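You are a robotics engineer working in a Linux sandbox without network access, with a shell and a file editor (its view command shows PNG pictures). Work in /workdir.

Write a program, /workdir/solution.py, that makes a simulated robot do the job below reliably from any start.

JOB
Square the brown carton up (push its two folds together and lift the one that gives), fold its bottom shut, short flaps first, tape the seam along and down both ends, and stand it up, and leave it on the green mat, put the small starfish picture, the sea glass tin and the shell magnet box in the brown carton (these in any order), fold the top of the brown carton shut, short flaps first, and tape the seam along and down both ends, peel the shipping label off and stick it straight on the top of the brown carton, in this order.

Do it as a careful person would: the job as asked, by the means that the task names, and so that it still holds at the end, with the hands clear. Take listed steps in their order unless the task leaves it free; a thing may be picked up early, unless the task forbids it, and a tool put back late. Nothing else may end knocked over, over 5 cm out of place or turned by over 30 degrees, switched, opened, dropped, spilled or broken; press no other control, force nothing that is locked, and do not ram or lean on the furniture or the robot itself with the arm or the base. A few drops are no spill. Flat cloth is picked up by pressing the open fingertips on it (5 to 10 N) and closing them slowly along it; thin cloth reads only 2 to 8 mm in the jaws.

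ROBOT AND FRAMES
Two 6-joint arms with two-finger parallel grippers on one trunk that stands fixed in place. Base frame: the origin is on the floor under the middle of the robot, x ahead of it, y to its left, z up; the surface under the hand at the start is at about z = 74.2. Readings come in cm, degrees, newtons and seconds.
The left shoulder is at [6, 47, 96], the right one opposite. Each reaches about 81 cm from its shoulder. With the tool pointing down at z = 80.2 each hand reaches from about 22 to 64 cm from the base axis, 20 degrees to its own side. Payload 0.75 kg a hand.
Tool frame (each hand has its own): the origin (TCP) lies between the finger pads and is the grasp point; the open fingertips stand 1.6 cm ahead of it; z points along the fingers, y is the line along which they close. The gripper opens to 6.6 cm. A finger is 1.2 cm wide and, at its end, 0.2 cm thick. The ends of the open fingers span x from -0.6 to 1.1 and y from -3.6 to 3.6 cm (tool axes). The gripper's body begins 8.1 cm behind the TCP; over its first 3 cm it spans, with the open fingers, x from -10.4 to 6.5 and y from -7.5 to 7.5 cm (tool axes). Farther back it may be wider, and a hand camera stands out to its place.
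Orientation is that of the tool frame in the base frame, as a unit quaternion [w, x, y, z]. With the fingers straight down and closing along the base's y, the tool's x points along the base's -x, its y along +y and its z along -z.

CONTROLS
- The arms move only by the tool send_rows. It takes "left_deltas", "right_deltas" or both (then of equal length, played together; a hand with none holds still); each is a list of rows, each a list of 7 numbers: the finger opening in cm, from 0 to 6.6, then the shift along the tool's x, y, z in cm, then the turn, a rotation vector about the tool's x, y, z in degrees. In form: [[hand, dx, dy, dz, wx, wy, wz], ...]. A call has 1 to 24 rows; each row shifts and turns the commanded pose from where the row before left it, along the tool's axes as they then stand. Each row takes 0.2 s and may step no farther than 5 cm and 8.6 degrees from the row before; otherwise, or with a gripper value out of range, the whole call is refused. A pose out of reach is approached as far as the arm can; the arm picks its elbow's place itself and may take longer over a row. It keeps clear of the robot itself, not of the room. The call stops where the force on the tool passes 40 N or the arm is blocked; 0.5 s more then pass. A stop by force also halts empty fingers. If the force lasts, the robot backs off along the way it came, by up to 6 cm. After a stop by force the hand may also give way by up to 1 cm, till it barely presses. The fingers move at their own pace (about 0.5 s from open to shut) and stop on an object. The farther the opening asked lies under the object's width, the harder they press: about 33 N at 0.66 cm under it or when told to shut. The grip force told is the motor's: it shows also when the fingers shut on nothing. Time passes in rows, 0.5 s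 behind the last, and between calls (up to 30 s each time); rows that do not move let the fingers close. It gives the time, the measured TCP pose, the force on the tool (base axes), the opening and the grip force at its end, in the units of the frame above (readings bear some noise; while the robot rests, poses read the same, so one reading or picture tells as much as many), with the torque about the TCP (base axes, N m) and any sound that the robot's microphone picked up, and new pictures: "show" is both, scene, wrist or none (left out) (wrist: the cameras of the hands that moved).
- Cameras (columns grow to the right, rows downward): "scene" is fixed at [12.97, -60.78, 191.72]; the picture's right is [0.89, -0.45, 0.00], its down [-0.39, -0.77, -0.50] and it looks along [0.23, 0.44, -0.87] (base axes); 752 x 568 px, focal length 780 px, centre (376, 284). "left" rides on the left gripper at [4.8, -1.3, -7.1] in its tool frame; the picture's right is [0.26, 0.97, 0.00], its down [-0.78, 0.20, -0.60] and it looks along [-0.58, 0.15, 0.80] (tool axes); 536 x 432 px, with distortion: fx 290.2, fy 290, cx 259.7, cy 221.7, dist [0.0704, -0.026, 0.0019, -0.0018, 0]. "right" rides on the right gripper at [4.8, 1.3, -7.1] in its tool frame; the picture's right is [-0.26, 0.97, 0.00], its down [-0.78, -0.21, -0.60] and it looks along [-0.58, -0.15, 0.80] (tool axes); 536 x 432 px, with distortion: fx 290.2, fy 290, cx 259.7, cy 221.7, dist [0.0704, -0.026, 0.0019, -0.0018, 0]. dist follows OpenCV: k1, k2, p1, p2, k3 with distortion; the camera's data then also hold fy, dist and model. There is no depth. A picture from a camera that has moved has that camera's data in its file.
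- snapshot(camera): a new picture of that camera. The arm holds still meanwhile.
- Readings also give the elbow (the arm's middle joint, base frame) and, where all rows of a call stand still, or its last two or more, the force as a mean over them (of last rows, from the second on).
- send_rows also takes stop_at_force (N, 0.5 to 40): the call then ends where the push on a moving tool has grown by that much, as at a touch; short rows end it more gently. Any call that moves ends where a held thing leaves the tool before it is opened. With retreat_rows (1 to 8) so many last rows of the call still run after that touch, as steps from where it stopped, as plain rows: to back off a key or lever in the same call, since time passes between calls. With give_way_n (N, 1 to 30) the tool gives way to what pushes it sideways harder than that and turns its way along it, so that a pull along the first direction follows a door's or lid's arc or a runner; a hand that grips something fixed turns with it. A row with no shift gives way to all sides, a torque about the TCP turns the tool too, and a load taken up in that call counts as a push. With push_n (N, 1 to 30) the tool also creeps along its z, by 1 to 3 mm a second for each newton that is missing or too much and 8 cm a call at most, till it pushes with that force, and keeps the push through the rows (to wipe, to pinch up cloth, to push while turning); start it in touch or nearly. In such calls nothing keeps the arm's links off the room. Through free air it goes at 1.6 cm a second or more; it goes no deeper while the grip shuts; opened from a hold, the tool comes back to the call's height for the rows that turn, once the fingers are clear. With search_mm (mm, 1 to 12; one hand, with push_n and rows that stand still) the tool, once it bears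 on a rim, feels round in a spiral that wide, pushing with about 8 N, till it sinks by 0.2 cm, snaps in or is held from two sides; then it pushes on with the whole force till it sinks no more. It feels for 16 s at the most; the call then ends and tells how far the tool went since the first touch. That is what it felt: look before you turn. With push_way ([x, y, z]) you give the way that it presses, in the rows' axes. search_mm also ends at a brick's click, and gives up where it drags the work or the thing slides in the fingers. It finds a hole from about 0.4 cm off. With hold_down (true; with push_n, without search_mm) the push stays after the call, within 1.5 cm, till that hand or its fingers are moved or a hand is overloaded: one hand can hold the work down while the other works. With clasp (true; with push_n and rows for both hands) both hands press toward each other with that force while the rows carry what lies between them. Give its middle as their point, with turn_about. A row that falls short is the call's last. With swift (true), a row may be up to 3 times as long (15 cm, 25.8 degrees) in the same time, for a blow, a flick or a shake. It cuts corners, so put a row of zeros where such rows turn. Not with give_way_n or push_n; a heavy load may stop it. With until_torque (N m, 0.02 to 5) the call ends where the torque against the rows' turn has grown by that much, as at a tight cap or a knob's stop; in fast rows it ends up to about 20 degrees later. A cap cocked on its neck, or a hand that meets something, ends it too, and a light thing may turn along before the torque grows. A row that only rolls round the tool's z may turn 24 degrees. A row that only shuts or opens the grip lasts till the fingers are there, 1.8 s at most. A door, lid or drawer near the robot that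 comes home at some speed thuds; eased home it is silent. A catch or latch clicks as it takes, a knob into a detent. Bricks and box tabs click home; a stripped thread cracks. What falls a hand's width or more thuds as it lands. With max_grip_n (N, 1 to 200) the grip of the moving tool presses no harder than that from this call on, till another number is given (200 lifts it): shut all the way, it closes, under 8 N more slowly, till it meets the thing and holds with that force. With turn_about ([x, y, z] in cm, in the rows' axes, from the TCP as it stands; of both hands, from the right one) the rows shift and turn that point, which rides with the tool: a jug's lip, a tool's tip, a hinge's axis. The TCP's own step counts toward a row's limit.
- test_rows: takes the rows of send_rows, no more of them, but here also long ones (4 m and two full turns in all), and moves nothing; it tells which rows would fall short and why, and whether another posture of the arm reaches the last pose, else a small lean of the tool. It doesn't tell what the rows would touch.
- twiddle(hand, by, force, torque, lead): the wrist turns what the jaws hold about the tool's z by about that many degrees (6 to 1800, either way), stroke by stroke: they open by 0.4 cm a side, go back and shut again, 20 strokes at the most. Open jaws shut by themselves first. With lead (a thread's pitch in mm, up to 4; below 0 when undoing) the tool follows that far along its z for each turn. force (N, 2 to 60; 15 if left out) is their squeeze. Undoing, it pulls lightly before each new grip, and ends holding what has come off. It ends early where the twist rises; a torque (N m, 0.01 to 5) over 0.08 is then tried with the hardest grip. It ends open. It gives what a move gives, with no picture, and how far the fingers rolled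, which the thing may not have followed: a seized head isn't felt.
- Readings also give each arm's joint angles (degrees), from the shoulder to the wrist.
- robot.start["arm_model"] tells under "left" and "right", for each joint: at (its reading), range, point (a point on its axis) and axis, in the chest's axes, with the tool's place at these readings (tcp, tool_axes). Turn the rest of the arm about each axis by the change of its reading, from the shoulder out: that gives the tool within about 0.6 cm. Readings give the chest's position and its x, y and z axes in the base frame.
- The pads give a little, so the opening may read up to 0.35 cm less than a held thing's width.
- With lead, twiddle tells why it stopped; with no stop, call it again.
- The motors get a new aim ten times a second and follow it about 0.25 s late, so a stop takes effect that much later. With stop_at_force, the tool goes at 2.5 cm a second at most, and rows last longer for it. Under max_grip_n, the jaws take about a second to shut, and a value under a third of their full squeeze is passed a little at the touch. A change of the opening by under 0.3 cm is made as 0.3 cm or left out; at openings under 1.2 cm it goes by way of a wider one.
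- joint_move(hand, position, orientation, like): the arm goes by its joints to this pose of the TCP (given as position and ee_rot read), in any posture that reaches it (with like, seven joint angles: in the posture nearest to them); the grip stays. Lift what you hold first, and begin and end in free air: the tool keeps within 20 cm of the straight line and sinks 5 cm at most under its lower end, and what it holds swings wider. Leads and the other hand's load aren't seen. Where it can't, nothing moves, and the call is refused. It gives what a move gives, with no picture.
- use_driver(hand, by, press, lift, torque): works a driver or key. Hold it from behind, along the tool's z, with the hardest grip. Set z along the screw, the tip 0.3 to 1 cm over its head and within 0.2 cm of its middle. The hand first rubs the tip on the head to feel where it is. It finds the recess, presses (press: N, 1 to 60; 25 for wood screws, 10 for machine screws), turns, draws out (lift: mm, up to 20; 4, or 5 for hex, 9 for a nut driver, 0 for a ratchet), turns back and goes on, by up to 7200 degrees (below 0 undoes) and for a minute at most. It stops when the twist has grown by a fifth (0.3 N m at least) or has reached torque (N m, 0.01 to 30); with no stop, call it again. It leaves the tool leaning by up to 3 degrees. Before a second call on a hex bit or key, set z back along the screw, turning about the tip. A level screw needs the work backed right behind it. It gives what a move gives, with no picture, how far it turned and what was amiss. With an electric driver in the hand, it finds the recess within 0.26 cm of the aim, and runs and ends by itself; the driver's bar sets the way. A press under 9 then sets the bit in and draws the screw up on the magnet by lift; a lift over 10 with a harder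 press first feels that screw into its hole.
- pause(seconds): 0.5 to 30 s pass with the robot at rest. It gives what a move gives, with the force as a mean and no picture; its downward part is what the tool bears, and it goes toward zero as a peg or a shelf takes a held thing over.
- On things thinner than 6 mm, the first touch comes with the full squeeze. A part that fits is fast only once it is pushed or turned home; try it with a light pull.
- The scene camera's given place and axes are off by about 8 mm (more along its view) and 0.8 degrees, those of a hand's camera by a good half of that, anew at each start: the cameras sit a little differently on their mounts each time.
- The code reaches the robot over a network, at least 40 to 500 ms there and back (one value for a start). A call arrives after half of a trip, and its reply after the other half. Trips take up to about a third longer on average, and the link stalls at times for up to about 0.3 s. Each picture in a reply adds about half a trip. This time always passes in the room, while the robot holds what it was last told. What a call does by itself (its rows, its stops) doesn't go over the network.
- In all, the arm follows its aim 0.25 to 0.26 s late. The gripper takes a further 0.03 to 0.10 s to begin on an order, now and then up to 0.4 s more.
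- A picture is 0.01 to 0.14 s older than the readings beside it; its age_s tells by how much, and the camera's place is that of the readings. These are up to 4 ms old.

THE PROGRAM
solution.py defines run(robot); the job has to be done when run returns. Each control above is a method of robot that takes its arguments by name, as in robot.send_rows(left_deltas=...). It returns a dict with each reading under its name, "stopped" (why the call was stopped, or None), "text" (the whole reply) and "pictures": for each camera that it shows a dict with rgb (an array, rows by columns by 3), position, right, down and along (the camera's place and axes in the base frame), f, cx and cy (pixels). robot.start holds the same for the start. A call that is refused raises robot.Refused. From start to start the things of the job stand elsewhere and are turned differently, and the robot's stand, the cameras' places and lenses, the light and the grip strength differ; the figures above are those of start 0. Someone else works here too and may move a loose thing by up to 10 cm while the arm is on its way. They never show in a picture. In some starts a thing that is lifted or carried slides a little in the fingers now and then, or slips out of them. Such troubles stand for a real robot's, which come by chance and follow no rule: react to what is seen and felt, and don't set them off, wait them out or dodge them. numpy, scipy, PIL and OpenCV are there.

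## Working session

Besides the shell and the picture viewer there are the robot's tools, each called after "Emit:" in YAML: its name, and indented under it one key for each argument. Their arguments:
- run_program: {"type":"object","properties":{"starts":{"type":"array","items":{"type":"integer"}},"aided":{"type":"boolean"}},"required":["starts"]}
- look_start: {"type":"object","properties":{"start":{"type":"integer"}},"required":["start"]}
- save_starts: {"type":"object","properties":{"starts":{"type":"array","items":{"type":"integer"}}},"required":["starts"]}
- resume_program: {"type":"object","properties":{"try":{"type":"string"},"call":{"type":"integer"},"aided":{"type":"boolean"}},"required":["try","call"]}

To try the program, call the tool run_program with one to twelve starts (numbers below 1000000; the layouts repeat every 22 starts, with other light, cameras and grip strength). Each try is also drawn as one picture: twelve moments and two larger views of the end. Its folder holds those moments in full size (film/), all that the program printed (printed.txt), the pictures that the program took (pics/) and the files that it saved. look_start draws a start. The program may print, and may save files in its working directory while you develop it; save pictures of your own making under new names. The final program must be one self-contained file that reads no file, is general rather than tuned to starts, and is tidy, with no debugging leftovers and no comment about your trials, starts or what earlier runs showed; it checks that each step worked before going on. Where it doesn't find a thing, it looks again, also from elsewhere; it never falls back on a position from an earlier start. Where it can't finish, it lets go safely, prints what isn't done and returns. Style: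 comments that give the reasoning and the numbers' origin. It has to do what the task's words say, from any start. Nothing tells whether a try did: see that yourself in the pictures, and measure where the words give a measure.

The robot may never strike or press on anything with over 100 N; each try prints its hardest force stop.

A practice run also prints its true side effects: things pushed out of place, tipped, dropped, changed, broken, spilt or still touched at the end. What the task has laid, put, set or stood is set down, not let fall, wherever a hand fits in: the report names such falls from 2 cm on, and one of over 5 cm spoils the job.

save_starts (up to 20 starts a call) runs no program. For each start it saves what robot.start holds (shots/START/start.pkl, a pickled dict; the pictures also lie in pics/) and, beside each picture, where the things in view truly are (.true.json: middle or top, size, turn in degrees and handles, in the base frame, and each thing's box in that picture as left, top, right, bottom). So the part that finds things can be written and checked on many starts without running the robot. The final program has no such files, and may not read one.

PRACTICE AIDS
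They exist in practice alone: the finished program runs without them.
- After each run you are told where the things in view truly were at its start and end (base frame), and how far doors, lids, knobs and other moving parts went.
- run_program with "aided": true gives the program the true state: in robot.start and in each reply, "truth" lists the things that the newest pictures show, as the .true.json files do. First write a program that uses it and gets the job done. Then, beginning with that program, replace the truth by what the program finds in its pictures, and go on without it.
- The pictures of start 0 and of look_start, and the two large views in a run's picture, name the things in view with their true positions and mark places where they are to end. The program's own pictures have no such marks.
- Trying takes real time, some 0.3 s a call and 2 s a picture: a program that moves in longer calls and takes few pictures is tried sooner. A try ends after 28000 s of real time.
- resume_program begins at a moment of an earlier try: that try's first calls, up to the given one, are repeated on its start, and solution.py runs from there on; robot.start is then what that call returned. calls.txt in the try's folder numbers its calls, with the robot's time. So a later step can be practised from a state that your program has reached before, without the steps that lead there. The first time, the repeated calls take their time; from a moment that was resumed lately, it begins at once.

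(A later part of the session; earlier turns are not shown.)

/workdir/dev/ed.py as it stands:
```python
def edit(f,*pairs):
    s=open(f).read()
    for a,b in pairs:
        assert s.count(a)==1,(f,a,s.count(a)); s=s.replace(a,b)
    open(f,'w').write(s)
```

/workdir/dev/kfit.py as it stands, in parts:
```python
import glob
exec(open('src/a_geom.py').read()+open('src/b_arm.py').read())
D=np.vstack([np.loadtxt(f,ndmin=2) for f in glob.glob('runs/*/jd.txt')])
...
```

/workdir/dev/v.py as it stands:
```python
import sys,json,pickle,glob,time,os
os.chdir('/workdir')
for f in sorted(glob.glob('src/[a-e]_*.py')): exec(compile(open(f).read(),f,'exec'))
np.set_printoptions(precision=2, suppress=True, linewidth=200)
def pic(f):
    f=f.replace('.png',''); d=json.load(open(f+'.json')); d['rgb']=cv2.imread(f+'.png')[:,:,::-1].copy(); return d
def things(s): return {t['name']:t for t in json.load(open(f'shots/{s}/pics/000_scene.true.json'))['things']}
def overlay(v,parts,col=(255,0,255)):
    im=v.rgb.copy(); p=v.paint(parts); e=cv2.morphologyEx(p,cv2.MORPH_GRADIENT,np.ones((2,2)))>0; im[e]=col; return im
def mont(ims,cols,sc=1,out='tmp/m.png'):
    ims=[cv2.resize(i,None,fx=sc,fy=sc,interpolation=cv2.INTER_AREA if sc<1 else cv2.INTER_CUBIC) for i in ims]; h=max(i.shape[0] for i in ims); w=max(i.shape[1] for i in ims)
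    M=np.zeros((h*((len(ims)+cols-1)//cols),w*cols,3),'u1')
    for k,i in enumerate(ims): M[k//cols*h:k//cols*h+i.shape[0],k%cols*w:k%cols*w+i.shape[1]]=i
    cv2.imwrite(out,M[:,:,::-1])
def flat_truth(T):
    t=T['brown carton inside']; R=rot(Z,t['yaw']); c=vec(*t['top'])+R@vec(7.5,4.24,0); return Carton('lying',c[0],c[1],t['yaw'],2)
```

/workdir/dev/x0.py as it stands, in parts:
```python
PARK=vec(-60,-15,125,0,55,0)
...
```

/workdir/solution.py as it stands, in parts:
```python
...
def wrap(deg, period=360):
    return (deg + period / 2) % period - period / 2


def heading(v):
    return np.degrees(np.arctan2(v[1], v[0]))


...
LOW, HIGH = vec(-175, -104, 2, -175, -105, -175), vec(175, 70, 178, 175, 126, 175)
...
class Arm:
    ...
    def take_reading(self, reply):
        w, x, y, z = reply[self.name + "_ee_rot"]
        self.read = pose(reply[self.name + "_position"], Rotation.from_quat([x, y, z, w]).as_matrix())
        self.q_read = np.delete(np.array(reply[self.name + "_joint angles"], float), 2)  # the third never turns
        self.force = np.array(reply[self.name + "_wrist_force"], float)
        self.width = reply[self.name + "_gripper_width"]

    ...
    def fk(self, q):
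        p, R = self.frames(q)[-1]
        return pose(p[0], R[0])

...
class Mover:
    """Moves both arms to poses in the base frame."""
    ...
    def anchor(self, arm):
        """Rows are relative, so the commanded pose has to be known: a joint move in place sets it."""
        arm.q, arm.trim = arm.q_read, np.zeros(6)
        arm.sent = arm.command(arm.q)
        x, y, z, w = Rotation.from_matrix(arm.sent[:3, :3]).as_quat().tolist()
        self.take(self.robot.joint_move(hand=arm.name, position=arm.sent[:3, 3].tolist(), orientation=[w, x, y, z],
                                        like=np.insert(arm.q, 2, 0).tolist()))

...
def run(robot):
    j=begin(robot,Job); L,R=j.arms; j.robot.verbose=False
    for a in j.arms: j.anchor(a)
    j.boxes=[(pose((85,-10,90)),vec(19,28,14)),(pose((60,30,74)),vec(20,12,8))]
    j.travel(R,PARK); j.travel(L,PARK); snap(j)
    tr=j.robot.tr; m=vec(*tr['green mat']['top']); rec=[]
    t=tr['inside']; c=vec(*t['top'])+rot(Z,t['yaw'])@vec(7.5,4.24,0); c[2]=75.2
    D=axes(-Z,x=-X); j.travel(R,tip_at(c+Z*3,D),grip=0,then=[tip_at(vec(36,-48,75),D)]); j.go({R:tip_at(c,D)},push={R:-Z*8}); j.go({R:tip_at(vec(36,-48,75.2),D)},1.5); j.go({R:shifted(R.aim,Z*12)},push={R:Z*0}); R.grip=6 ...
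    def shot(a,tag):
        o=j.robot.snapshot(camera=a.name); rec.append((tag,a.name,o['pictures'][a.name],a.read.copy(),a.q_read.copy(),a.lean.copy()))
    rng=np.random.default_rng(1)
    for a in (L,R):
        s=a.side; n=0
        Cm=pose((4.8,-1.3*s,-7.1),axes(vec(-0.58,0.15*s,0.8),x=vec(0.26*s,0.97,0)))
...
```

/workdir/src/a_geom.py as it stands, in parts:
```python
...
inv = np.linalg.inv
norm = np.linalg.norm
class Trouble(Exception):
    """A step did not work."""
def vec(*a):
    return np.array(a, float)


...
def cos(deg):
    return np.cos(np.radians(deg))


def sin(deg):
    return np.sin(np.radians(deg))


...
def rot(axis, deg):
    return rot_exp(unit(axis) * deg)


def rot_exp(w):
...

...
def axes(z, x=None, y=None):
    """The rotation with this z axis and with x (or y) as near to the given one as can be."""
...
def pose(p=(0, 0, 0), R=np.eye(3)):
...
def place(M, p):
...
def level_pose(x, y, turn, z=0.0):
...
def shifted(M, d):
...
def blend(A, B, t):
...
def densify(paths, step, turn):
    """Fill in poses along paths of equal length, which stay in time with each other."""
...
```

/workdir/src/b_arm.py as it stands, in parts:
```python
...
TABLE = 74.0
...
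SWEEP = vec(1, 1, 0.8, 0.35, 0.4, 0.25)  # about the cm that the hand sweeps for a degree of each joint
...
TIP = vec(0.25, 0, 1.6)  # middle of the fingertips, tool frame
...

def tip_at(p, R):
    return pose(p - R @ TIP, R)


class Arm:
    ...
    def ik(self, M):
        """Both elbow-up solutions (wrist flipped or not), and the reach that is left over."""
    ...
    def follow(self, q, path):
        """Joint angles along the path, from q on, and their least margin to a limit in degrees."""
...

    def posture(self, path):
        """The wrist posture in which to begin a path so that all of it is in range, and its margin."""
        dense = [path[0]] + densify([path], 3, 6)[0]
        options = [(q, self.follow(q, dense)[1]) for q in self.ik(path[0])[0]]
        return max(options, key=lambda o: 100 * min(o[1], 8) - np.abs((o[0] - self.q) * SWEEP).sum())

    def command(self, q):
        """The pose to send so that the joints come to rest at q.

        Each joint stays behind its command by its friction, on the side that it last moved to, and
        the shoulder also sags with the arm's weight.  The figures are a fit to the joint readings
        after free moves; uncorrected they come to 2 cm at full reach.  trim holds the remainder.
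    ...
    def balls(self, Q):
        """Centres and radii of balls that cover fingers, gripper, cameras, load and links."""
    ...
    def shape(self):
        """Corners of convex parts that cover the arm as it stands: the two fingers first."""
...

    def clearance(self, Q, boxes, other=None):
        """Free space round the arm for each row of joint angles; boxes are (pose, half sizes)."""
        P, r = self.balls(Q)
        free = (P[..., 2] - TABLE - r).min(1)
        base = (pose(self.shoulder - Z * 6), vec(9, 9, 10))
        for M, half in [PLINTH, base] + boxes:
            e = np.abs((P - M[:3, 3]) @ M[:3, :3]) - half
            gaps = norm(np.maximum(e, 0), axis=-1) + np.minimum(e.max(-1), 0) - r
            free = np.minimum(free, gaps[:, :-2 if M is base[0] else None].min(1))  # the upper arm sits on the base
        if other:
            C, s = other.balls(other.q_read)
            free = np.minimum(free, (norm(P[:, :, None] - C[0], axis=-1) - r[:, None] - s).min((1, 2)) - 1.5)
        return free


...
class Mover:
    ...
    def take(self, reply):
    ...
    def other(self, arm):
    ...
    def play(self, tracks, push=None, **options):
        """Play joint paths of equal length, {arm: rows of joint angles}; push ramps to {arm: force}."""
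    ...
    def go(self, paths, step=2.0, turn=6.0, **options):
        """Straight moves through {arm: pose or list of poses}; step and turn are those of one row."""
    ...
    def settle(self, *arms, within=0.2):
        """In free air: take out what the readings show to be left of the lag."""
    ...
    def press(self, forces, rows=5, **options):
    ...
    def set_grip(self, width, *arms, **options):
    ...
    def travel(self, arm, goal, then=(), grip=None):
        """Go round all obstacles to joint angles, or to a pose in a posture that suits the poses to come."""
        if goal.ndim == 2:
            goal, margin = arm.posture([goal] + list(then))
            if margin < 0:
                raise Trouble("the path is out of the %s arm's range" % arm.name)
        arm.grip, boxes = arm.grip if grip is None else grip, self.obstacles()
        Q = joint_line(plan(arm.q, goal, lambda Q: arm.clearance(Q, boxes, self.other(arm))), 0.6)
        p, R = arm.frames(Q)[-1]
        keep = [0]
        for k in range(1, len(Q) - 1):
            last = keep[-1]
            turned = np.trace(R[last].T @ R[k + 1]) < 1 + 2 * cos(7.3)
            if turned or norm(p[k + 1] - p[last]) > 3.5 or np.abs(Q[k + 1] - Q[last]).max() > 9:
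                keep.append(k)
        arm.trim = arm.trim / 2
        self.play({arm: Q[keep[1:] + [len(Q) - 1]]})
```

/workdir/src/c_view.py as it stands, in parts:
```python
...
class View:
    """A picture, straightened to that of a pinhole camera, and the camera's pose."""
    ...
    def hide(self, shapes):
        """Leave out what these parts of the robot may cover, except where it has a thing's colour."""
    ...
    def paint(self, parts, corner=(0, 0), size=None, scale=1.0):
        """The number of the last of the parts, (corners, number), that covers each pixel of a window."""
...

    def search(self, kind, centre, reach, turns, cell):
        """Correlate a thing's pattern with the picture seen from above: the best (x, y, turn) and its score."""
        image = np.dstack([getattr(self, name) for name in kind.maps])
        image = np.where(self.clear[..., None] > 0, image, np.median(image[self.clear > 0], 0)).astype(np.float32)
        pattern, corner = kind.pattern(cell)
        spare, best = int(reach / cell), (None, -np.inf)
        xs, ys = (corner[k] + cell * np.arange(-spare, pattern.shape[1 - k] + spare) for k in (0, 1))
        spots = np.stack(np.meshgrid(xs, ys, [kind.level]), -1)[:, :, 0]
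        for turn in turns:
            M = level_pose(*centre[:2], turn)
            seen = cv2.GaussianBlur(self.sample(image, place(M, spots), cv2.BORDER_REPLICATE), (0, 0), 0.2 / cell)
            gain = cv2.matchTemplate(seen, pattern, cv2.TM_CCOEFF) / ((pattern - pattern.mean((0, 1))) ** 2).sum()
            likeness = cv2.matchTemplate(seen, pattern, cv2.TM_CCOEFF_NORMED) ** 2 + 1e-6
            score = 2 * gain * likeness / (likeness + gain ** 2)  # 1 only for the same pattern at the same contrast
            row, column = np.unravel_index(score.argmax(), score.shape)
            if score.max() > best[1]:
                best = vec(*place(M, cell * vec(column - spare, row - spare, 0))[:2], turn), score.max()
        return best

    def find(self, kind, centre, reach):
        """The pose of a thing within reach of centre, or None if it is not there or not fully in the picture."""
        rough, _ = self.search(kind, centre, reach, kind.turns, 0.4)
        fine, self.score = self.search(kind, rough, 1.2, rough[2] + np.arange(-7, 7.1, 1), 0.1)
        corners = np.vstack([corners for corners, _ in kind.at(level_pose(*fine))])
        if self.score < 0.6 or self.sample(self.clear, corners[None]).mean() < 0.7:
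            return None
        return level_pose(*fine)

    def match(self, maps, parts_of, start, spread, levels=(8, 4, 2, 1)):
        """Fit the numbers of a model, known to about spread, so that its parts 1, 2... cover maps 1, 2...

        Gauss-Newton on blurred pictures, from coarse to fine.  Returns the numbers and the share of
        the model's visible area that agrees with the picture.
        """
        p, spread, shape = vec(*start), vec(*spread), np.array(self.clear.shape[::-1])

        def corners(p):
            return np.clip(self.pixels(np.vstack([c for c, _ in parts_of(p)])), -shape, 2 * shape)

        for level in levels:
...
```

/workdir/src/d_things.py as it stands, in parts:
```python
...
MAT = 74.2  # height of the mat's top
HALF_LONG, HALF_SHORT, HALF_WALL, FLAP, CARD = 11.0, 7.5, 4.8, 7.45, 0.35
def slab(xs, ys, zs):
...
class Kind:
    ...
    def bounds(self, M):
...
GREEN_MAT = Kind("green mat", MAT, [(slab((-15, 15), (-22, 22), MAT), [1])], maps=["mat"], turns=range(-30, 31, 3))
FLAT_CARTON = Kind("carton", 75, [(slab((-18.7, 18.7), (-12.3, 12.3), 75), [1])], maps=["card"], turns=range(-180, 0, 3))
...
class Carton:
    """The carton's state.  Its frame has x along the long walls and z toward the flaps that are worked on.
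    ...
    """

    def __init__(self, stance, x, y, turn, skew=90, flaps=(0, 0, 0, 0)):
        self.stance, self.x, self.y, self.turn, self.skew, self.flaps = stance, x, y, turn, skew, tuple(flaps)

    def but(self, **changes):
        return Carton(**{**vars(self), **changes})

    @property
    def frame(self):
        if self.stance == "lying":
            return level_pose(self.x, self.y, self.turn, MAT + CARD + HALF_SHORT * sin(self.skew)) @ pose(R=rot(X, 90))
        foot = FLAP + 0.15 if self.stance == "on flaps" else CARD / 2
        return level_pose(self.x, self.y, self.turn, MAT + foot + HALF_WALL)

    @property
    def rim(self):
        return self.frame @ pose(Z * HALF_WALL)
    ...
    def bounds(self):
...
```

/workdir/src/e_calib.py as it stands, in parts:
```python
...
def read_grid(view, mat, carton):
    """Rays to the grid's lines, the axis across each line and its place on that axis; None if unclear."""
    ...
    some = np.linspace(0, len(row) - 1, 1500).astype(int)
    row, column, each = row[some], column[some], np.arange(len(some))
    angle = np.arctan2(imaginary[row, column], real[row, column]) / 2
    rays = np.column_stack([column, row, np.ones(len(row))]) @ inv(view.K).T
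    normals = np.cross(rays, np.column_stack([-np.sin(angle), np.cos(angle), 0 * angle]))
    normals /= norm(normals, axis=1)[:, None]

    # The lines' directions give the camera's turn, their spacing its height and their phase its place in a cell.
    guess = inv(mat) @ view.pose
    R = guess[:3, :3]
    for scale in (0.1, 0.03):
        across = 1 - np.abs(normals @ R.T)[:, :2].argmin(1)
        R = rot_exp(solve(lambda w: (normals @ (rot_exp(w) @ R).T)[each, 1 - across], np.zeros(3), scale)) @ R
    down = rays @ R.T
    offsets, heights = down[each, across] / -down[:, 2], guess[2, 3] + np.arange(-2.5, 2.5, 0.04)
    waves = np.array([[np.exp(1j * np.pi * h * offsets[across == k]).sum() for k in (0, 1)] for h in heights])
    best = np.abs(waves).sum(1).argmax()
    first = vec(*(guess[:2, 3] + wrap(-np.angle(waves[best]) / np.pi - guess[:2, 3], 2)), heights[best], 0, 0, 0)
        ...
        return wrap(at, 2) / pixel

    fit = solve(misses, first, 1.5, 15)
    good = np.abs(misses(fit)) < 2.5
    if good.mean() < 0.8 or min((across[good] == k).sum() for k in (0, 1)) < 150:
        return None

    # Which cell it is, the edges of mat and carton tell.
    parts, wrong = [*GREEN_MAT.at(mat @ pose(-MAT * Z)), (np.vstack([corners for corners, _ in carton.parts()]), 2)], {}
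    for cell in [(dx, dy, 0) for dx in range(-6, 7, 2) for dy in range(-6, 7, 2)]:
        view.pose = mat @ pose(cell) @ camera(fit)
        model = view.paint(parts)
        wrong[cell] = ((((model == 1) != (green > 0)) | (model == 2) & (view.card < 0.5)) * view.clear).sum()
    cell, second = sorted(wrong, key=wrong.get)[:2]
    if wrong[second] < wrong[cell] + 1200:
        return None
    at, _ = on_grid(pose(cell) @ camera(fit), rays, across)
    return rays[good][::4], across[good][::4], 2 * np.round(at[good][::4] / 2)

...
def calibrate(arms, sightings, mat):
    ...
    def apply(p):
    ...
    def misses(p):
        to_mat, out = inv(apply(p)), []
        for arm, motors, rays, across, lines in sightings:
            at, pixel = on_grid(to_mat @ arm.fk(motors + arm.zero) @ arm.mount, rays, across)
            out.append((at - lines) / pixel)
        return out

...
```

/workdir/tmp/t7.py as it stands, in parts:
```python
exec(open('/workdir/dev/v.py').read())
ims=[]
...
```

View /workdir/tmp/m.png

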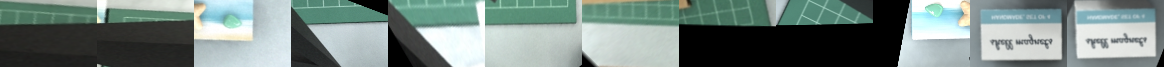

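```bash
cd /workdir; python3 - <<'E'
import sys; sys.path.insert(0,'dev')
from ed import edit
edit('src/e_calib.py',
('    guess = inv(mat) @ view.pose\n','    top = shifted(mat, MAT * Z)\n    guess = inv(top) @ view.pose\n'),
('[*GREEN_MAT.at(mat @ pose(-MAT * Z)), (np.vstack([corners for corners, _ in carton.parts()]), 2)], {}','GREEN_MAT.at(mat) + carton.parts(), {}'),
('view.pose = mat @ pose(cell)','view.pose = top @ pose(cell)'),
('to_mat, out = inv(apply(p)), []','to_mat, out = inv(shifted(apply(p), MAT * Z)), []'))
edit('src/b_arm.py',
('''def tip_at(p, R):
    return pose(p - R @ TIP, R)
''','''PARK = vec(-60, -15, 125, 0, 55, 0)  # beside the table, out of the scene camera's way


def tip_at(p, R):
    return pose(p - R @ TIP, R)


def pointing(toward, tilt, x):
    """Tool axes with the fingers tipped from straight down toward a level direction, and the camera's side at x."""
    return axes(toward * sin(tilt) - Z * cos(tilt), x=x)
'''),
('''    def clearance(self, Q, boxes, other=None):
        """Free space round the arm for each row of joint angles; boxes are (pose, half sizes)."""
        P, r = self.balls(Q)
''','''    def clearance(self, Q, boxes, other=None, fingers=True):
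        """Free space round the arm for each row of joint angles; boxes are (pose, half sizes)."""
        P, r = self.balls(Q)
        P, r = (P, r) if fingers else (P[:, 6:], r[6:])
'''),
('''    def posture(self, path):
        """The wrist posture in which to begin a path so that all of it is in range, and its margin."""
        dense = [path[0]] + densify([path], 3, 6)[0]
        options = [(q, self.follow(q, dense)[1]) for q in self.ik(path[0])[0]]
        return max(options, key=lambda o: 100 * min(o[1], 8) - np.abs((o[0] - self.q) * SWEEP).sum())
''','''    def posture(self, path):
        """Joint angles along a path in the wrist posture that keeps all of it in range, and their margin."""
        dense = [path[0]] + densify([path], 3, 6)[0]
        options = [self.follow(q, dense) for q in self.ik(path[0])[0]]
        return max(options, key=lambda o: 100 * min(o[1], 8) - np.abs((o[0][0] - self.q) * SWEEP).sum())

    def room(self, path, boxes):
        """The least room in cm, to joint limits or obstacles, that a path leaves all but the fingers."""
        Q, margin = self.posture(path)
        return min(margin / 4, self.clearance(Q, boxes, fingers=False).min())
'''),
('''            goal, margin = arm.posture([goal] + list(then))
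''','''            (goal, *_), margin = arm.posture([goal] + list(then))
'''),
('''        self.play({arm: Q[keep[1:] + [len(Q) - 1]]})
''','''        self.play({arm: Q[keep[1:] + [len(Q) - 1]]})

    def approach(self, paths, grip):
        """Bring the hands to the first poses of {arm: path}."""
        for arm, path in paths.items():
            self.travel(arm, path[0], path[1:], grip)
        self.settle(*paths)

    def park(self, *arms):
        for arm in arms:
            if np.abs(arm.q - PARK).max() > 5:
                self.travel(arm, PARK)
'''))
E
cat > src/f_sight.py <<'E'
# ----------------------------------------------------------------------------
# Looking: where the mat, the carton and the loose things are.
# ----------------------------------------------------------------------------
# What the arms keep off without looking: all that lies low on the table, and the leaflet,
# a tent 27 cm high whose front leans back by 20 degrees from behind the mat.
LOW_THINGS = (pose((55, 0, TABLE)), vec(38, 70, 6))
LEAFLET = (pose((61.5, -10, TABLE), rot(Y, 20)) @ pose((12, 0, 14)), vec(12, 32, 14))
GRID = slab(range(-14, 15, 2), range(-20, 21, 2), MAT)


class Sight(Mover):
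    def __init__(self, robot):
        super().__init__(robot)
        self.scene = View(robot.start["pictures"]["scene"]).pose
        self.mat = self.carton = None
        self.places = {}  # {kind: pose} of what lies on the table
        self.sightings = []  # of the mat's grid
        self.clutter = False  # scene pixels that have the carton's colour but are not the carton

    def things(self, but=None):
        return [LEAFLET] + [kind.bounds(M) for kind, M in self.places.items() if kind is not but]

    def obstacles(self):
        return [LOW_THINGS] + self.things() + ([self.carton.bounds()] if self.carton else [])

    def look(self, arm=None):
        """A picture from a hand's camera, or else from the scene camera."""
        name = arm.name if arm else "scene"
        self.take(self.robot.snapshot(camera=name))
        view = View(self.reply["pictures"][name])
        if arm:
            view.pose = arm.read @ arm.mount
            view.hide(arm.shape()[:2] + self.other(arm).shape())
        else:
            view.pose = self.scene
            view.hide(self.left.shape() + self.right.shape())
            view.clear *= np.logical_not(self.clutter & (view.card > 0.2))
        return view

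    def find_mat(self):
        """The mat and the flat carton, as the scene camera tells them before it is calibrated."""
        for posture in (PARK, PARK + vec(-30, -25, 0, 0, 0, 0)):
            for arm in self.arms:
                self.travel(arm, posture)
            view = self.look()
            mat, _ = view.search(GREEN_MAT, (45, 0), 25, GREEN_MAT.turns, 0.5)
            flat, _ = view.search(FLAT_CARTON, mat, 18, FLAT_CARTON.turns, 0.5)

            def parts(p):
                return GREEN_MAT.at(level_pose(*p[:3])) + Carton("lying", *p[3:], skew=2).parts()

            fit, agreement = view.match([view.green, view.card], parts, (*mat, *flat), (2, 2, 4) * 2)
            if agreement > 0.8:
                self.mat, self.carton = level_pose(*fit[:3]), Carton("lying", *fit[3:], skew=2)
                carton = cv2.dilate(view.paint(self.carton.parts()), np.ones((13, 13))) > 0
                self.clutter = cv2.dilate(np.uint8((view.card > 0.2) & ~carton), np.ones((3, 3))) > 0
                return
        raise Trouble("the mat with the flat carton was not found")

    def grid_views(self, arm):
        """Joint angles from which the hand's camera sees much of the grid, each unlike those before."""
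        rng, boxes, (M, half), views = np.random.default_rng(len(self.sightings)), self.obstacles(), self.carton.bounds(), []
        spots = place(self.mat, GRID)
        spots = spots[(np.abs(place(inv(M), spots)) > half + 0.5).any(1)]
        for _ in range(1500):
            way = rot_exp((*rng.normal(size=2) * 22, 0)) @ -Z
            R = axes(way, x=rng.normal(size=3)) @ rot(X, -12)  # the fingers hide the lower part of the picture
            camera = pose(rng.choice(spots) - way * rng.uniform(22, 32), R)
            Q, margin = arm.follow(arm.ik(camera @ inv(arm.mount))[0][rng.integers(2)], [camera @ inv(arm.mount)])
            if margin > 8 and way[2] < -0.75 and arm.clearance(Q, boxes, self.other(arm))[0] > 3:
                x, y, z = place(inv(camera), spots).T
                rays = spots + np.linspace(0, 1, 25)[:, None, None] * (camera[:3, 3] - spots)
                hidden = (np.abs(place(inv(M), rays)) < half).all(2).any(0)
                views.append((Q[0], ((abs(x) < 0.8 * z) & (abs(y + 0.3 * z) < 0.4 * z) & ~hidden).sum()))
        taken = [motors + arm.zero for a, motors, *_ in self.sightings if a is arm]
        for _ in range(min(10, len(views))):
            q, _ = max(views, key=lambda v: v[1] * min([norm(v[0] - t) for t in taken] + [130]))
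            taken.append(q)
            yield q

    def calibrate(self, wanted):
        """Take so many more pictures of the grid with each hand, then set arms and scene camera by them."""
        for arm in self.arms:
            self.park(self.other(arm))
            enough = len(self.sightings) + wanted
            for q in self.grid_views(arm):
                self.travel(arm, q, grip=6.6)
                grid = read_grid(self.look(arm), self.mat, self.carton)
                self.sightings += [(arm, arm.motors, *grid)] if grid else []
                if len(self.sightings) == enough:
                    break
        self.park(*self.arms)
        if not self.sightings:
            raise Trouble("the mat's grid could not be read")
        zeros = [arm.zero for arm in self.arms]
        self.mat, self.sightings = calibrate(self.arms, self.sightings, self.mat)
        for arm, zero in zip(self.arms, zeros):
            arm.q = arm.q + arm.zero - zero
        self.scene = View(self.robot.start["pictures"]["scene"]).pose
        view, carton = self.look(), self.carton

        def camera(p):
            return self.scene @ pose(p[:3], rot_exp(p[3:6]))

        def parts(p):  # moving the things the other way is the same as moving the camera
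            things = GREEN_MAT.at(self.mat) + carton.changed(p[6:]).parts()
            return [(place(self.scene @ inv(camera(p)), corners), number) for corners, number in things]

        fit, _ = view.match([view.green, view.card], parts, np.zeros(10), (0.8, 0.8, 1.2, 0.8, 0.8, 0.8, 3, 3, 5, 0.5))
        self.scene, self.carton = camera(fit), carton.changed(fit[6:10])

    def find_carton(self, guess=None, skew=0.01, flaps=0.01):
        """Fit the carton to a scene picture; skew and flaps say how far those may be off the guess."""
        view, guess, best = self.look(), guess or self.carton, None
        spread = (4, 4, 10, skew) + (flaps,) * 4 * (flaps > 1)
        # Someone may have moved it by 10 cm: where the fit is poor, begin from places round about.
        for x, y in [(0, 0)] + [(8 * cos(a), 8 * sin(a)) for a in range(0, 360, 60)]:
            start = guess.changed((x, y, 0, 0))
            fit, agreement = view.match([view.green, view.card], lambda p: GREEN_MAT.at(self.mat) + start.changed(p).parts(),
                                        np.zeros(len(spread)), spread, (16, 8, 4, 2, 1))
            if best is None or view.misfit < best[0]:
                best = view.misfit, agreement, start.changed(fit)
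            if best[1] > 0.9:
                break
        if best[1] < 0.8:
            raise Trouble("the carton is not as it should be")
        before, self.carton = self.carton, best[2]
        return max(norm(vec(self.carton.x - before.x, self.carton.y - before.y)), abs(self.carton.turn - before.turn) / 5)

    def look_from(self, arm, spot, far):
        """Look at a spot with a hand's camera, as steeply as the arm allows."""
        options, boxes = [], self.obstacles()
        for tilt in (0, 15, 30, 45):
            for side in range(0, 360, 45 if tilt else 360):
                way = pointing(rot(Z, side) @ X, tilt, Y)[:, 2]
                for turn in range(0, 360, 30):
                    M = pose(spot - far * way, axes(way, x=rot(Z, turn) @ X) @ rot(X, -15)) @ inv(arm.mount)
                    Q, margin = arm.posture([M])
                    if margin > 5 and arm.clearance(Q, boxes, self.other(arm))[0] > 2:
                        options.append(Q[0])
            if options:
                self.travel(arm, min(options, key=lambda q: np.abs((q - arm.q) * SWEEP).sum()), grip=6.6)
                return self.look(arm)
        return None

    def spot(self, view, kind, centre, reach):
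        """Find a loose thing in a view.  The mat's edge and the other things could pass for it, so they are left out."""
        mat = (view.paint(GREEN_MAT.at(self.mat)) > 0) & (view.green > 0.3)
        hidden = cv2.dilate(np.uint8(mat), np.ones((9, 9))) > 0
        return view.find(kind, centre, reach, hidden)

    def survey(self, arm, kinds):
        """Find things on an arm's side of the table, from several places if need be."""
        scores = {}
        for x, y, far in ((42, 35, 42), (58, 35, 42), (32, 35, 36), (48, 48, 36), (48, 22, 36), (65, 45, 36)):
            spot = vec(x, (y + 8 * (arm is self.right)) * arm.side, TABLE + 3)
            view = self.look_from(arm, spot, far)
            for kind in kinds if view else []:
                M = self.spot(view, kind, spot, 25)
                if M is not None and view.score > scores.get(kind, 0):
                    self.places[kind], scores[kind] = M, view.score
            if all(scores.get(kind, 0) > 0.72 for kind in kinds):
                return
        for kind in kinds:
            if kind not in scores:
                raise Trouble("the %s was not found" % kind.name)


E
python3 - <<'E'
import sys; sys.path.insert(0,'/workdir/dev')
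from ed import edit
edit('/workdir/src/d_things.py',
('''    @property
    def frame(self):''','''    def changed(self, p):
        """With x, y, turn, skew and perhaps the flaps changed by these amounts."""
        flaps = np.add(self.flaps, p[4:]) if len(p) > 4 else self.flaps
        return Carton(self.stance, self.x + p[0], self.y + p[1], self.turn + p[2], self.skew + p[3], flaps)

    @property
    def frame(self):'''))
edit('/workdir/src/c_view.py',
('def search(self, kind, centre, reach, turns, cell):','def search(self, kind, centre, reach, turns, cell, hidden=False):'),
('''        image = np.where(self.clear[..., None] > 0, image, np.median(image[self.clear > 0], 0)).astype(np.float32)
''','''        shown = (self.clear > 0) & np.logical_not(hidden)
        image = np.where(shown[..., None], image, np.median(image[shown], 0)).astype(np.float32)
'''),
('def find(self, kind, centre, reach):','def find(self, kind, centre, reach, hidden):'),
('kind.turns, 0.4)','kind.turns, 0.4, hidden)'),('np.arange(-7, 7.1, 1), 0.1)','np.arange(-7, 7.1, 1), 0.1, hidden)'))
E
cat > src/g_square.py <<'E'
# ----------------------------------------------------------------------------
# Squaring the carton up and standing it on its top flaps.
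# ----------------------------------------------------------------------------
class Squaring(Sight):
    def reach_for_carton(self, paths_for, grip, **loose):
        """Bring the hands to the paths for the carton; it may be moved meanwhile, so look again from there."""
        for _ in range(4):
            self.approach(paths_for(self.carton), grip)
            if self.find_carton(**loose) < 1.5:
                paths = paths_for(self.carton)
                self.go({arm: path[0] for arm, path in paths.items()}, 1)
                return paths
        raise Trouble("the carton does not stay in its place")

    def squaring_paths(self, carton):
        """Fingertip poses, in a frame under the middle of the lower wall: the walls are 22 and 15 cm."""
        base = level_pose(carton.x, carton.y, carton.turn, MAT) @ pose(-X * HALF_SHORT * cos(carton.skew))

        def at(x, z, tilt):
            return base @ tip_at(vec(x, 0, z), pointing(X, tilt, -Y))

        def fold(angle, out=0.0):  # the right fold swings round the lower wall's right edge
            radius = np.interp(angle, (2, 10, 30), (15.3, 15.0, 14.4)) + out
            return at(11 + radius * cos(angle), 0.4 + radius * sin(angle), np.interp(angle, (10, 45), (-25, -45)))

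        first = max(carton.skew, 2)
        # The left fingertip stands on the mat; its hand leans back before the left wall rises against it.
        left = [at(-13, 7, 30), at(-12.5, 1.5, 30), at(-12.3, 0, 30), at(-11.3, 0, 30)]
        right = [shifted(fold(first, 2), 6 * Z), shifted(fold(first, 1.5), Z), fold(first, 1.2), fold(first)]
        for angle in np.interp(range(7), (0, 1, 2, 6), (first + 8, first + 17, first + 27, 92)):
            left.append(at(-11.2, 0, np.interp(angle, (50, 92), (30, 45))))
            right.append(fold(angle))
        # Let go at 90 degrees it would fall flat again.  Folded on to 135 it springs back to about 80.
        for angle in (6, 12, 20, 28, 36, 42, 30, 15, 5, 0):
            left.append(at(11 - 21.9 * cos(angle), 0.4 + 21.9 * sin(angle), 45 + angle / 4))
            right.append(at(10.7, 15, -45 - angle / 4))
        left += [at(-12.5, 2, 45), at(-15, 8, 45)]
        right += [at(14.7, 15.3, -45), at(20.7, 19, -45)]
        return {self.left: left, self.right: right}

    def slide_flat_carton(self):
        """Slide it under two fingertips to where both hands have room to square it up."""
        def room(carton):
            return min(arm.room(path[2:13:2], self.things()) for arm, path in self.squaring_paths(carton).items())

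        def paths_for(carton):
            return {arm: [level_pose(carton.x, carton.y, carton.turn) @ tip_at(vec(x, 0, z), pointing(X, tilt, -Y))
                          for z in (82, 77, MAT + 0.9)] for arm, x, tilt in ((self.left, -12, 25), (self.right, 11, -15))}

        places = [self.carton.but(x=42.5 + dx, y=-8.5 + dy, turn=-100) for dx in (0, -2, 2) for dy in (0, -2, 2, -4, 4)]
        goal = max(places, key=lambda carton: min(room(carton), 2))
        for _ in range(3):
            if norm(vec(self.carton.x - goal.x, self.carton.y - goal.y)) < 1.5 and abs(self.carton.turn - goal.turn) < 4:
                break
            paths, ends = self.reach_for_carton(paths_for, 0), paths_for(goal)
            self.go({arm: path[1:] for arm, path in paths.items()}, 1)
            self.press({arm: -8 * Z for arm in self.arms})
            self.go({arm: path[2] for arm, path in ends.items()}, 1, 2)
            self.go({arm: path[1::-1] for arm, path in ends.items()}, 1, push={arm: 0 * Z for arm in self.arms})
            self.find_carton(goal)

    def square_up(self):
        left, right = self.arms
        for force in (22, 27, 30):
            if self.carton.skew < 8:
                self.slide_flat_carton()
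            paths = self.reach_for_carton(self.squaring_paths, 0)
            along = self.carton.frame[:3, 0] * (force if self.carton.skew < 12 else 3)

            def run(first, last, step, **options):
                self.go({arm: path[first:last + 1] for arm, path in paths.items()}, step, **options)

            run(1, 1, 1)
            self.settle(left, right)
            run(2, 2, 0.4, push={left: -4 * Z})
            self.settle(right)
            run(3, 3, 0.4)
            # Nearly flat, the carton only starts to open under about 20 N; lifted without that it tips as a plank.
            self.press({left: along - 4 * Z, right: -along})
            run(4, 4, 0.4)
            run(5, 6, 0.7, push={left: along / 10 - 2 * Z, right: -along / 10})
            run(7, 10, 0.7, push={left: 0 * Z, right: 0 * Z})
            run(11, 22, 0.7)
            upright = self.carton.but(skew=78).changed((*(self.carton.frame[:2, 0] * HALF_SHORT * (cos(78) - cos(self.carton.skew))), 0, 0))
            self.carton = upright
            self.park(right, left)
            self.find_carton(skew=30)
            if self.carton.skew > 60:
                return
        raise Trouble("the carton did not square up")

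    def taping_place(self, stance):
        """Where the right arm reaches along the whole seam with the gun: across its line of reach."""
        return Carton(stance, max(40, self.mat[0, 3] - 4), -4, -52)

    def stand_on_top_flaps(self):
        """Take the upper bottom flap between the left fingers and swing the carton upright under it."""
        left = self.left
        goal = self.taping_place("on flaps").but(skew=self.carton.skew)

        def paths_for(carton):
            grip = pose((HALF_SHORT * cos(carton.skew) - 3, HALF_SHORT * sin(carton.skew) + CARD / 2, HALF_WALL + FLAP - 2),
                        axes((sin(30), 0, -cos(30)), x=X))
            # It hangs from the flap's crease and droops, so it is carried high until it is upright.
            swing = [shifted(blend(carton.frame, goal.frame, share), lift * Z) @ grip for share, lift in
                     ((0, 0), (0, 7), (0.2, 11), (0.4, 11), (0.6, 10), (0.8, 8), (1, 5), (1, 1.5), (1, -0.2))]
            return {left: [carton.frame @ pose(5 * Z) @ grip] + swing}

        for _ in range(3):
            path = self.reach_for_carton(paths_for, 4, skew=5)[left]
            self.go({left: path[1]}, 1)
            self.settle(left)
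            self.set_grip(0, left, max_grip_n=200)
            if left.width > 0.12:
                break
            self.set_grip(4, left)
            self.go({left: path[0]})
        else:
            raise Trouble("the carton's flap could not be gripped")
        self.go({left: path[2:-1]}, 2, 5)
        self.settle(left)
        self.go({left: path[-1]}, 0.5)
        self.set_grip(4, left)
        self.go({left: left.aim @ pose(-7 * Z)})
        self.carton = goal
        self.park(left)
        self.find_carton(skew=8)


E
grep -n "0_grip\|g0\.[0-9]" runs/021_start7/log.txt | tail -5 | cut -c1-150
```

```text
59:28  l[37.1 -2.7 89.7] e[0.2 0.  0.4] F[0 2 3] g0.3
61:29  l[ 37.9  -3.4 102.9] e[ 0.2  0.3 -0.7] F[ 0  0 -3] g0.2
63:30  l[ 43.4  -0.8 101.5] e[ 0.2  0.5 -0.1] F[-3  5 -4] g0.2
65:31  l[ 43.3  -1.1 101.6] e[ 0.1  0.1 -0. ] F[-2  3 -2] g0.2
67:32  l[43.5 -1.3 97.4] e[ 0.3 -0.1  0.9] F[ 1 -2  7] g0.2
```

```bash
cd /workdir; ls runs/042_start2/pics | head -5; head -4 runs/042_start2/calls.txt; tail -2 runs/039_start7/calls.txt; ls runs/039_start7/pics | tail -2; df -h . | tail -1
cp dev/harness.py dev/harness_old.py
cat > dev/harness.py <<'E'
# ======================= DEV HARNESS =======================
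import pickle, time, traceback, glob
np.set_printoptions(precision=1, suppress=True, linewidth=200)
def log(*a):
    with open('log.txt','a') as f: print(*a,file=f)
class Spy:
    def __init__(s,robot,n=0):
        s._r=robot; s.start=robot.start; s.Refused=robot.Refused; s.n=n; s.tr={}; s.job=None; s.quiet=False; s.last=None; s.seen(robot.start)
    def seen(s,o):
        s.fresh={t['name'].replace('brown carton ',''):t for t in o.get('truth',[])}; s.tr.update(s.fresh)
    def line(s):
        m='    T '+' '.join(''.join(w[0] for w in n.split()[:2])+':%.0f'%t['now'] for n,t in sorted(s.fresh.items()) if 'now' in t and abs(t['now'])>1.5 and n not in('right wall','back wall'))
        c=s.fresh.get('brown carton')
        if c: m+=' C%s y%.0f t%.0f'%(c['centre'],c['yaw'],c['tilt'])
        if m!=s.last: log(m)
        s.last=m
    def __getattr__(s,name):
        def call(**kw):
            if name=='send_rows' and SHOW and not s.quiet and 'show' not in kw: kw['show']=SHOW
            o=getattr(s._r,name)(**kw); s.n+=1; s.seen(o)
            for l in o['text'].split('\n'):
                if l and not l.startswith(('left_','right_','chest','time','left joints','right joints','taken','stopped','stops so far')): log(s.n,'!!',l[:200])
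            if o.get('stopped'): log(s.n,'STOP',o['stopped'][:130])
            if name=='send_rows' and not s.quiet:
                out=''
                for a in s.job.arms:
                    if a.name+'_deltas' in kw:
                        r=a.fk(np.delete(o[a.name+'_joint angles'],2)+a.zero); p=place(r,a.point)
                        out+=' %s%s e%s F%s g%.2g'%(a.name[0],np.round(p,1),np.round(p-place(a.aim,a.point),1),np.round(o[a.name+'_wrist_force']).astype(int),o[a.name+'_gripper_width'])
                log(s.n,out)
                if s.fresh: s.line()
            return o
        return call
SHOW=None
KINDS={k.name:k for k in list(globals().values()) if isinstance(k,Kind)}
def flat(v):
    if isinstance(v,Kind): return '__kind:'+v.name
    if isinstance(v,dict): return {flat(k):flat(x) for k,x in v.items()}
    if isinstance(v,(list,tuple,set)): return type(v)(flat(x) for x in v)
    if hasattr(v,'__dict__') and type(v).__name__ in globals(): return {'__cls':type(v).__name__,'__id':id(v),**flat(v.__dict__)}
    return v
def unflat(v,seen):
    if isinstance(v,str) and v.startswith('__kind:'): return KINDS[v[7:]]
    if isinstance(v,dict) and '__cls' in v:
        if v['__id'] not in seen:
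            o=seen[v['__id']]=object.__new__(globals()[v['__cls']]); o.__dict__.update({k:unflat(x,seen) for k,x in v.items() if not k.startswith('__')})
        return seen[v['__id']]
    if isinstance(v,dict): return {unflat(k,seen):unflat(x,seen) for k,x in v.items()}
    if isinstance(v,(list,tuple,set)): return type(v)(unflat(x,seen) for x in v)
    return v
def key(o): return 'ck_%s.pkl'%'_'.join('%.1f'%x for x in (*o['left_position'],*o['right_position']))
def state(j): return flat({k:v for k,v in j.__dict__.items() if k not in('robot','reply')})
def ckpt(j,name):
    pickle.dump((j.robot.n,j.reply['time_s'],name,j.robot.tr,state(j)),open('ck_%d.pkl'%j.robot.n,'wb')); log('==',name,'call',j.robot.n,'t %.0f'%j.reply['time_s'])
def begin(robot,cls,ck=None):
    spy=Spy(robot); j=cls(spy); spy.job=j; j.at=None
    if ck:
        best=None
        for f in glob.glob('/workdir/runs/%s/ck_%d.pkl'%ck if isinstance(ck,tuple) else '/workdir/runs/%s_*/ck_*.pkl'%ck):
            c=pickle.load(open(f,'rb')); d=c[4]; e=np.abs(d['left']['motors']-j.left.motors).sum()+np.abs(d['right']['motors']-j.right.motors).sum()+abs(c[1]-robot.start['time_s'])
            if best is None or e<best[0]: best=e,f,c
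        spy.n,_,name,t,d=best[2]; spy.tr={**t,**spy.tr}; j.__dict__.update(unflat(d,{})); j.at=name; log('resumed',best[1],name,'%.1f'%best[0])
        for a in j.arms: a.__dict__.update({**Arm(a.name).__dict__,**a.__dict__})
    return j
def snap(j,c='scene'): j.robot.snapshot(camera=c); j.robot.line()
def hush(f):
    def g(s,*a,**k):
        q=s.robot.quiet; s.robot.quiet=True
        try: return f(s,*a,**k)
        finally: s.robot.quiet=q
    return g
for _n in ('travel','settle','feel'): setattr(Mover,_n,hush(getattr(Mover,_n)))
def after(cls,name,g):
    f=getattr(cls,name)
    def h(s,*a,**k):
        t=time.process_time()
        try: r=f(s,*a,**k)
        except Trouble as e: log('  ',name,'raised',e); raise
        g(s,r,time.process_time()-t,*a,**k); return r
    setattr(cls,name,h)
def true_carton(j):
    t=j.robot.tr; c=t.get('brown carton'); i=t.get('inside')
    if not i: return ''
    s=t['left wall']['now'] if 'left wall' in t else 0
    if j.carton.stance=='lying':
        p=vec(*c['centre'])+rot(Z,c['yaw'])@X*7.5*cos(s) if 'brown carton' in j.robot.fresh else vec(*i['top'])+rot(Z,i['yaw'])@vec(7.5*cos(s),4.24,0)
    else: p=vec(*c['centre'])+rot(Z,c['yaw']+(s if j.carton.stance=='on flaps' else -s))@X*7.6
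    k=j.carton; return 'err [%.1f %.1f] turn %.1f skew %.0f'%(k.x-p[0],k.y-p[1],wrap(k.turn-(c or i)['yaw'],180),k.skew-s)+('' if 'brown carton' in j.robot.fresh else ' (stale)')
def show_carton(j,*a,**k):
    c=j.carton; log('   carton [%.1f %.1f] turn %.1f skew %.0f'%(c.x,c.y,c.turn,c.skew),np.round(c.flaps),true_carton(j),'agree %.2f'%MATCH[-1][0],'misfit %.0f'%MATCH[-1][1],'cpu %.1f'%a[1]); j.robot.line()
MATCH=[]
after(View,'match',lambda s,r,t,*a,**k: MATCH.append((r[1],s.misfit)))
after(Sight,'find_carton',show_carton); after(Sight,'find_mat',show_carton)
def _cal(j,r,t,*a):
    m=j.robot.tr.get('green mat'); log('   calib',[sum(s[0] is a for s in j.sightings) for a in j.arms],'mat',j.mat[:2,3]-(m['top'][:2] if m else 0),'%.1f'%heading(j.mat[:,0]),j.left.zero,j.right.zero); show_carton(j,r,t)
after(Sight,'calibrate',_cal)
TRUE={'starfish picture':'small starfish picture','tape gun':'blue tape gun'}
def _spot(j,M,t,view,kind,*a):
    T=j.robot.tr.get(TRUE.get(kind.name,kind.name))
    if M is None: log('   spot',kind.name,'none %.2f'%view.score)
    else: log('   spot',kind.name,'%.2f'%view.score,M[:2,3],'%.0f'%heading(M[:,0]),*(['err',M[:2,3]-T['centre'][:2],'%.0f'%wrap(heading(M[:,0])-T['yaw']-90*(kind is LABEL))] if T else []))
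after(Sight,'spot',_spot)
def _look(j,v,t,arm=None):
    with open('looks.pkl','ab') as f: pickle.dump((j.robot.n,arm.name if arm else 'scene',v.pose,np.packbits(v.clear>0),flat({k:x for k,x in j.__dict__.items() if k in('mat','carton','places','held')}),[(a.read,a.width,a.q_read) for a in j.arms],j.robot.fresh),f)
after(Sight,'look',_look)
def steps(j,todo,until=None):
    names=[n for n,_ in todo]
    try:
        for n,f in todo[names.index(j.at) if j.at else 0:]:
            ckpt(j,n)
            if n==until: break
            f()
        else: ckpt(j,'end')
    except Exception: log(''.join(traceback.format_exc().splitlines(True)[-7:]))
E
cat > dev/mk.sh <<'E'
#!/bin/bash
cd /workdir; cat src/[a-y]_*.py dev/harness.py "$@" > solution.py; python3 -m py_compile solution.py
E
cat > dev/y1.py <<'E'
def run(robot):
    j=begin(robot,Squaring); L,R=j.arms
    def start():
        for a in j.arms: j.anchor(a)
        j.find_mat(); j.calibrate(5)
    def survey(): j.survey(L,ITEMS+(LABEL,)); j.park(L); j.survey(R,(GUN,)); j.park(R)
    steps(j,[('start',start),('survey',survey),('square',j.square_up),('stand',j.stand_on_top_flaps),('calib',lambda:j.calibrate(4))])
E
cat > dev/dry.py <<'E'
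# dry run of solution.py: perception replaced by expectations. usage: dry.py start [start...]
import runpy,pickle,sys,os,json,glob,time,numpy as np
os.chdir('/workdir/tmp')
S=runpy.run_path('/workdir/solution.py'); g=S['run'].__globals__; globals().update({k:v for k,v in g.items() if not k.startswith('__')})
def go(n):
    open('log.txt','w'); T={}
    for f in glob.glob(f'/workdir/shots/{n}/pics/*.true.json'): T.update({t['name']:t for t in json.load(open(f))['things']})
    class Fake:
        Refused=KeyError
        def __init__(s): s.start=pickle.load(open(f'/workdir/shots/{n}/start.pkl','rb')); s.start['truth']=[]; s.rows=0
        def __getattr__(s,name):
            def f(**k):
                o=dict(s.start); o['text']=''; o['truth']=[]; o['stopped']=None; j=J[0]
                s.rows+=len(k.get('left_deltas',k.get('right_deltas',[]))); o['time_s']=s.rows*0.2+j.robot.n*0.8
                for a in j.arms:
                    M=a.aim; x,y,z,w=Rotation.from_matrix(M[:3,:3]).as_quat()
                    o[a.name+'_position']=M[:3,3]; o[a.name+'_ee_rot']=[w,x,y,z]; o[a.name+'_joint angles']=np.insert(a.q-a.zero,2,0); o[a.name+'_gripper_width']=max(a.grip,W.get(a.name,0.3))
                return o
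            return f
    J=[]; W={}
    def begin_(*a,**k): J.append(begin(*a,**k)); return J[0]
    g['begin']=begin_
    def find_mat(s):
        t=T['brown carton inside']; c=vec(*t['top'])+rot(Z,t['yaw'])@vec(7.5,4.24,0); s.carton=Carton('lying',c[0],c[1],t['yaw'],2); s.mat=level_pose(*T['green mat']['top'][:2],0); s.park(*s.arms)
    def calib(s,w):
        for a in s.arms:
            s.park(s.other(a))
            if 'v' in os.environ.get('DRY',''):
                for q,_ in zip(s.grid_views(a),range(3)): s.travel(a,q)
        s.park(*s.arms)
    def find_carton(s,guess=None,**k): s.carton=guess or s.carton; return 0
    def spot(s,view,kind,*a):
        t=T.get(TRUE.get(kind.name,kind.name)) or ({'centre':[45,-40],'yaw':10} if kind is GUN else {'centre':[30,45],'yaw':0})
        view.score=1; W['left']={TIN:5.3,MAGNETS:4.9,PICTURE:5.1}.get(kind,0.3) if s.left.grip>6 and len(s.places)>3 else 0.3; W['right']=2.1 if kind is GUN else 0.3
        return level_pose(*t['centre'][:2],t['yaw']+90*(kind is LABEL))
    class V: score=1
    Sight.find_mat=find_mat; Sight.calibrate=calib; Sight.find_carton=find_carton; Sight.spot=spot; Sight.look=lambda s,a=None:V()
    Mover.feel=lambda s,arm,way,reach,*a,**k:(s.go({arm:shifted(arm.aim,way*reach/2)}),reach/2)[1]
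    for f in glob.glob('/workdir/dev/dry_*.py'): exec(open(f).read(),{**globals(),**locals()})
    least={}
    def play(s,tracks,*a,**k):
        import traceback
        st=[f.name for f in traceback.extract_stack() if f.filename.endswith('solution.py') and f.name not in('g','h','run','steps','<lambda>')]
        if 'travel' not in st:
            for arm,Q in tracks.items():
                Q=np.array(Q); m=min((Q-LOW).min(),(HIGH-Q).min(),min(5*arm.ik(arm.fk(q))[1] for q in Q)); c=arm.clearance(Q,s.things(),fingers=False).min(); kk=(st[0][:14],arm.name[0]); least[kk]=np.minimum(least.get(kk,(99,99)),(m,c))
        return PLAY(s,tracks,*a,**k)
    Mover.play=play; t0=time.time()
    S['run'](Fake()); L=open('log.txt').read()
    print(n,'%.0fs cpu'%(time.time()-t0),[l for l in L.split('\n') if l.startswith('==')][-1],' '.join('%s.%s:%.0f/%.1f'%(*k,*v) for k,v in least.items() if v[0]<float(os.environ.get('M',6)) or v[1]<float(os.environ.get('C',1))))
    if 'File "' in L: print(L[L.index('  File "'):][-700:])
PLAY=Mover.play
for n in sys.argv[1:]: go(int(n))
E
dev/mk.sh dev/y1.py; DRY=v M=30 C=5 timeout 500 python3 dev/dry.py 7 9 15
```

```text
000_left.json
000_left.png
000_right.json
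000_right.png
000_scene.json
1 0.8 s joint_move
2 1.6 s joint_move
3 6.8 s send_rows
4 8.8 s send_rows
181 351.4 s send_rows
182 351.6 s snapshot
225_left.json
225_left.png
/dev/vda        252G  2.2G   79G   3% /
7 2s cpu == stand call 54 t 180 square_up.l:9/1.6 square_up.r:35/1.2
  File "/workdir/solution.py", line 1178, in g
    try: return f(s,*a,**k)
                ~^^^^^^^^^^
  File "/workdir/solution.py", line 433, in travel
    raise Trouble("the path is out of the %s arm's range" % arm.name)
<run_path>.Trouble: the path is out of the left arm's range


9 2s cpu == stand call 55 t 185 square_up.l:12/1.3 square_up.r:38/1.2
  File "/workdir/solution.py", line 1178, in g
    try: return f(s,*a,**k)
                ~^^^^^^^^^^
  File "/workdir/solution.py", line 433, in travel
    raise Trouble("the path is out of the %s arm's range" % arm.name)
<run_path>.Trouble: the path is out of the left arm's range


15 2s cpu == stand call 50 t 160 square_up.l:7/0.3 square_up.r:43/1.2
  File "/workdir/solution.py", line 1178, in g
    try: return f(s,*a,**k)
                ~^^^^^^^^^^
  File "/workdir/solution.py", line 433, in travel
    raise Trouble("the path is out of the %s arm's range" % arm.name)
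<run_path>.Trouble: the path is out of the left arm's range
```

```bash
cd /workdir; sed -i "s/\[a-e\]_/[a-y]_/" dev/v.py; cat > tmp/k1.py <<'E'
exec(open('/workdir/dev/v.py').read())
L=Arm('left'); L.q=PARK
def path(c,goal,yaw,dx,sx=1):
    grip=pose((7.5*cos(78)+dx,7.5,10.25),axes((sin(yaw),0,-cos(yaw)),x=X*sx))
    return [c.frame@pose(5*Z)@grip]+[shifted(blend(c.frame,goal.frame,s),l*Z)@grip for s,l in ((0,0),(0,7),(0.2,11),(0.4,11),(0.6,10),(0.8,8),(1,5),(1,0))]
for cx,cy in ((44,-1),(44,-5),(46,1)):
  c=Carton('lying',cx,cy-1.5,-100,78)
  for gx,gy in ((40,-4),(43.8,-4)):
    goal=Carton('on flaps',gx,gy,-52,78); print((cx,cy),(gx,gy),end=' ')
    for yaw,dx in ((20,-3),(30,-3),(40,-3),(50,-3),(30,-6),(40,-6),(50,-6)):
        P=path(c,goal,yaw,dx); print('%.0f'%L.posture(P)[1],end=' ')
    print([round(L.posture([p,p])[1]) for p in path(c,goal,30,-3)])
print(L.posture(path(c,goal,30,-3))[0][::4].round())
E
python3 tmp/k1.py
```

```text
(44, -1) (40, -4) -6 -7 -9 -15 -7 -10 -18 [34, 33, 45, 56, 19, 33, 10, -1, -1]
(44, -1) (43.8, -4) -7 -9 -12 -21 -9 -13 -25 [34, 33, 45, 56, 17, 30, 7, 2, 3]
(44, -5) (40, -4) -6 -7 -9 -15 -7 -10 -18 [32, 30, 40, 51, 16, 33, 10, -1, -1]
(44, -5) (43.8, -4) -7 -9 -12 -21 -9 -13 -25 [32, 30, 40, 51, 14, 30, 8, 2, 3]
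(46, 1) (40, -4) -6 -7 -9 -15 -7 -10 -18 [32, 34, 46, 57, 19, 32, 10, -1, -1]
(46, 1) (43.8, -4) -7 -9 -12 -21 -9 -13 -25 [32, 34, 46, 57, 17, 29, 7, 2, 3]
[[ 72.  34. 126.  34. -73.  79.]
 [ 65.  28. 121.  28. -62.  76.]
 [ 65.  15. 113.  51. -40.  63.]
 [ 63.  13.  98.  96. -30.  31.]
 [ 59.  17.  82. 138. -36.   2.]
 [ 53.  24.  67. 163. -49.  -8.]
 [ 47.  33.  53. 180. -62.  -8.]]
```

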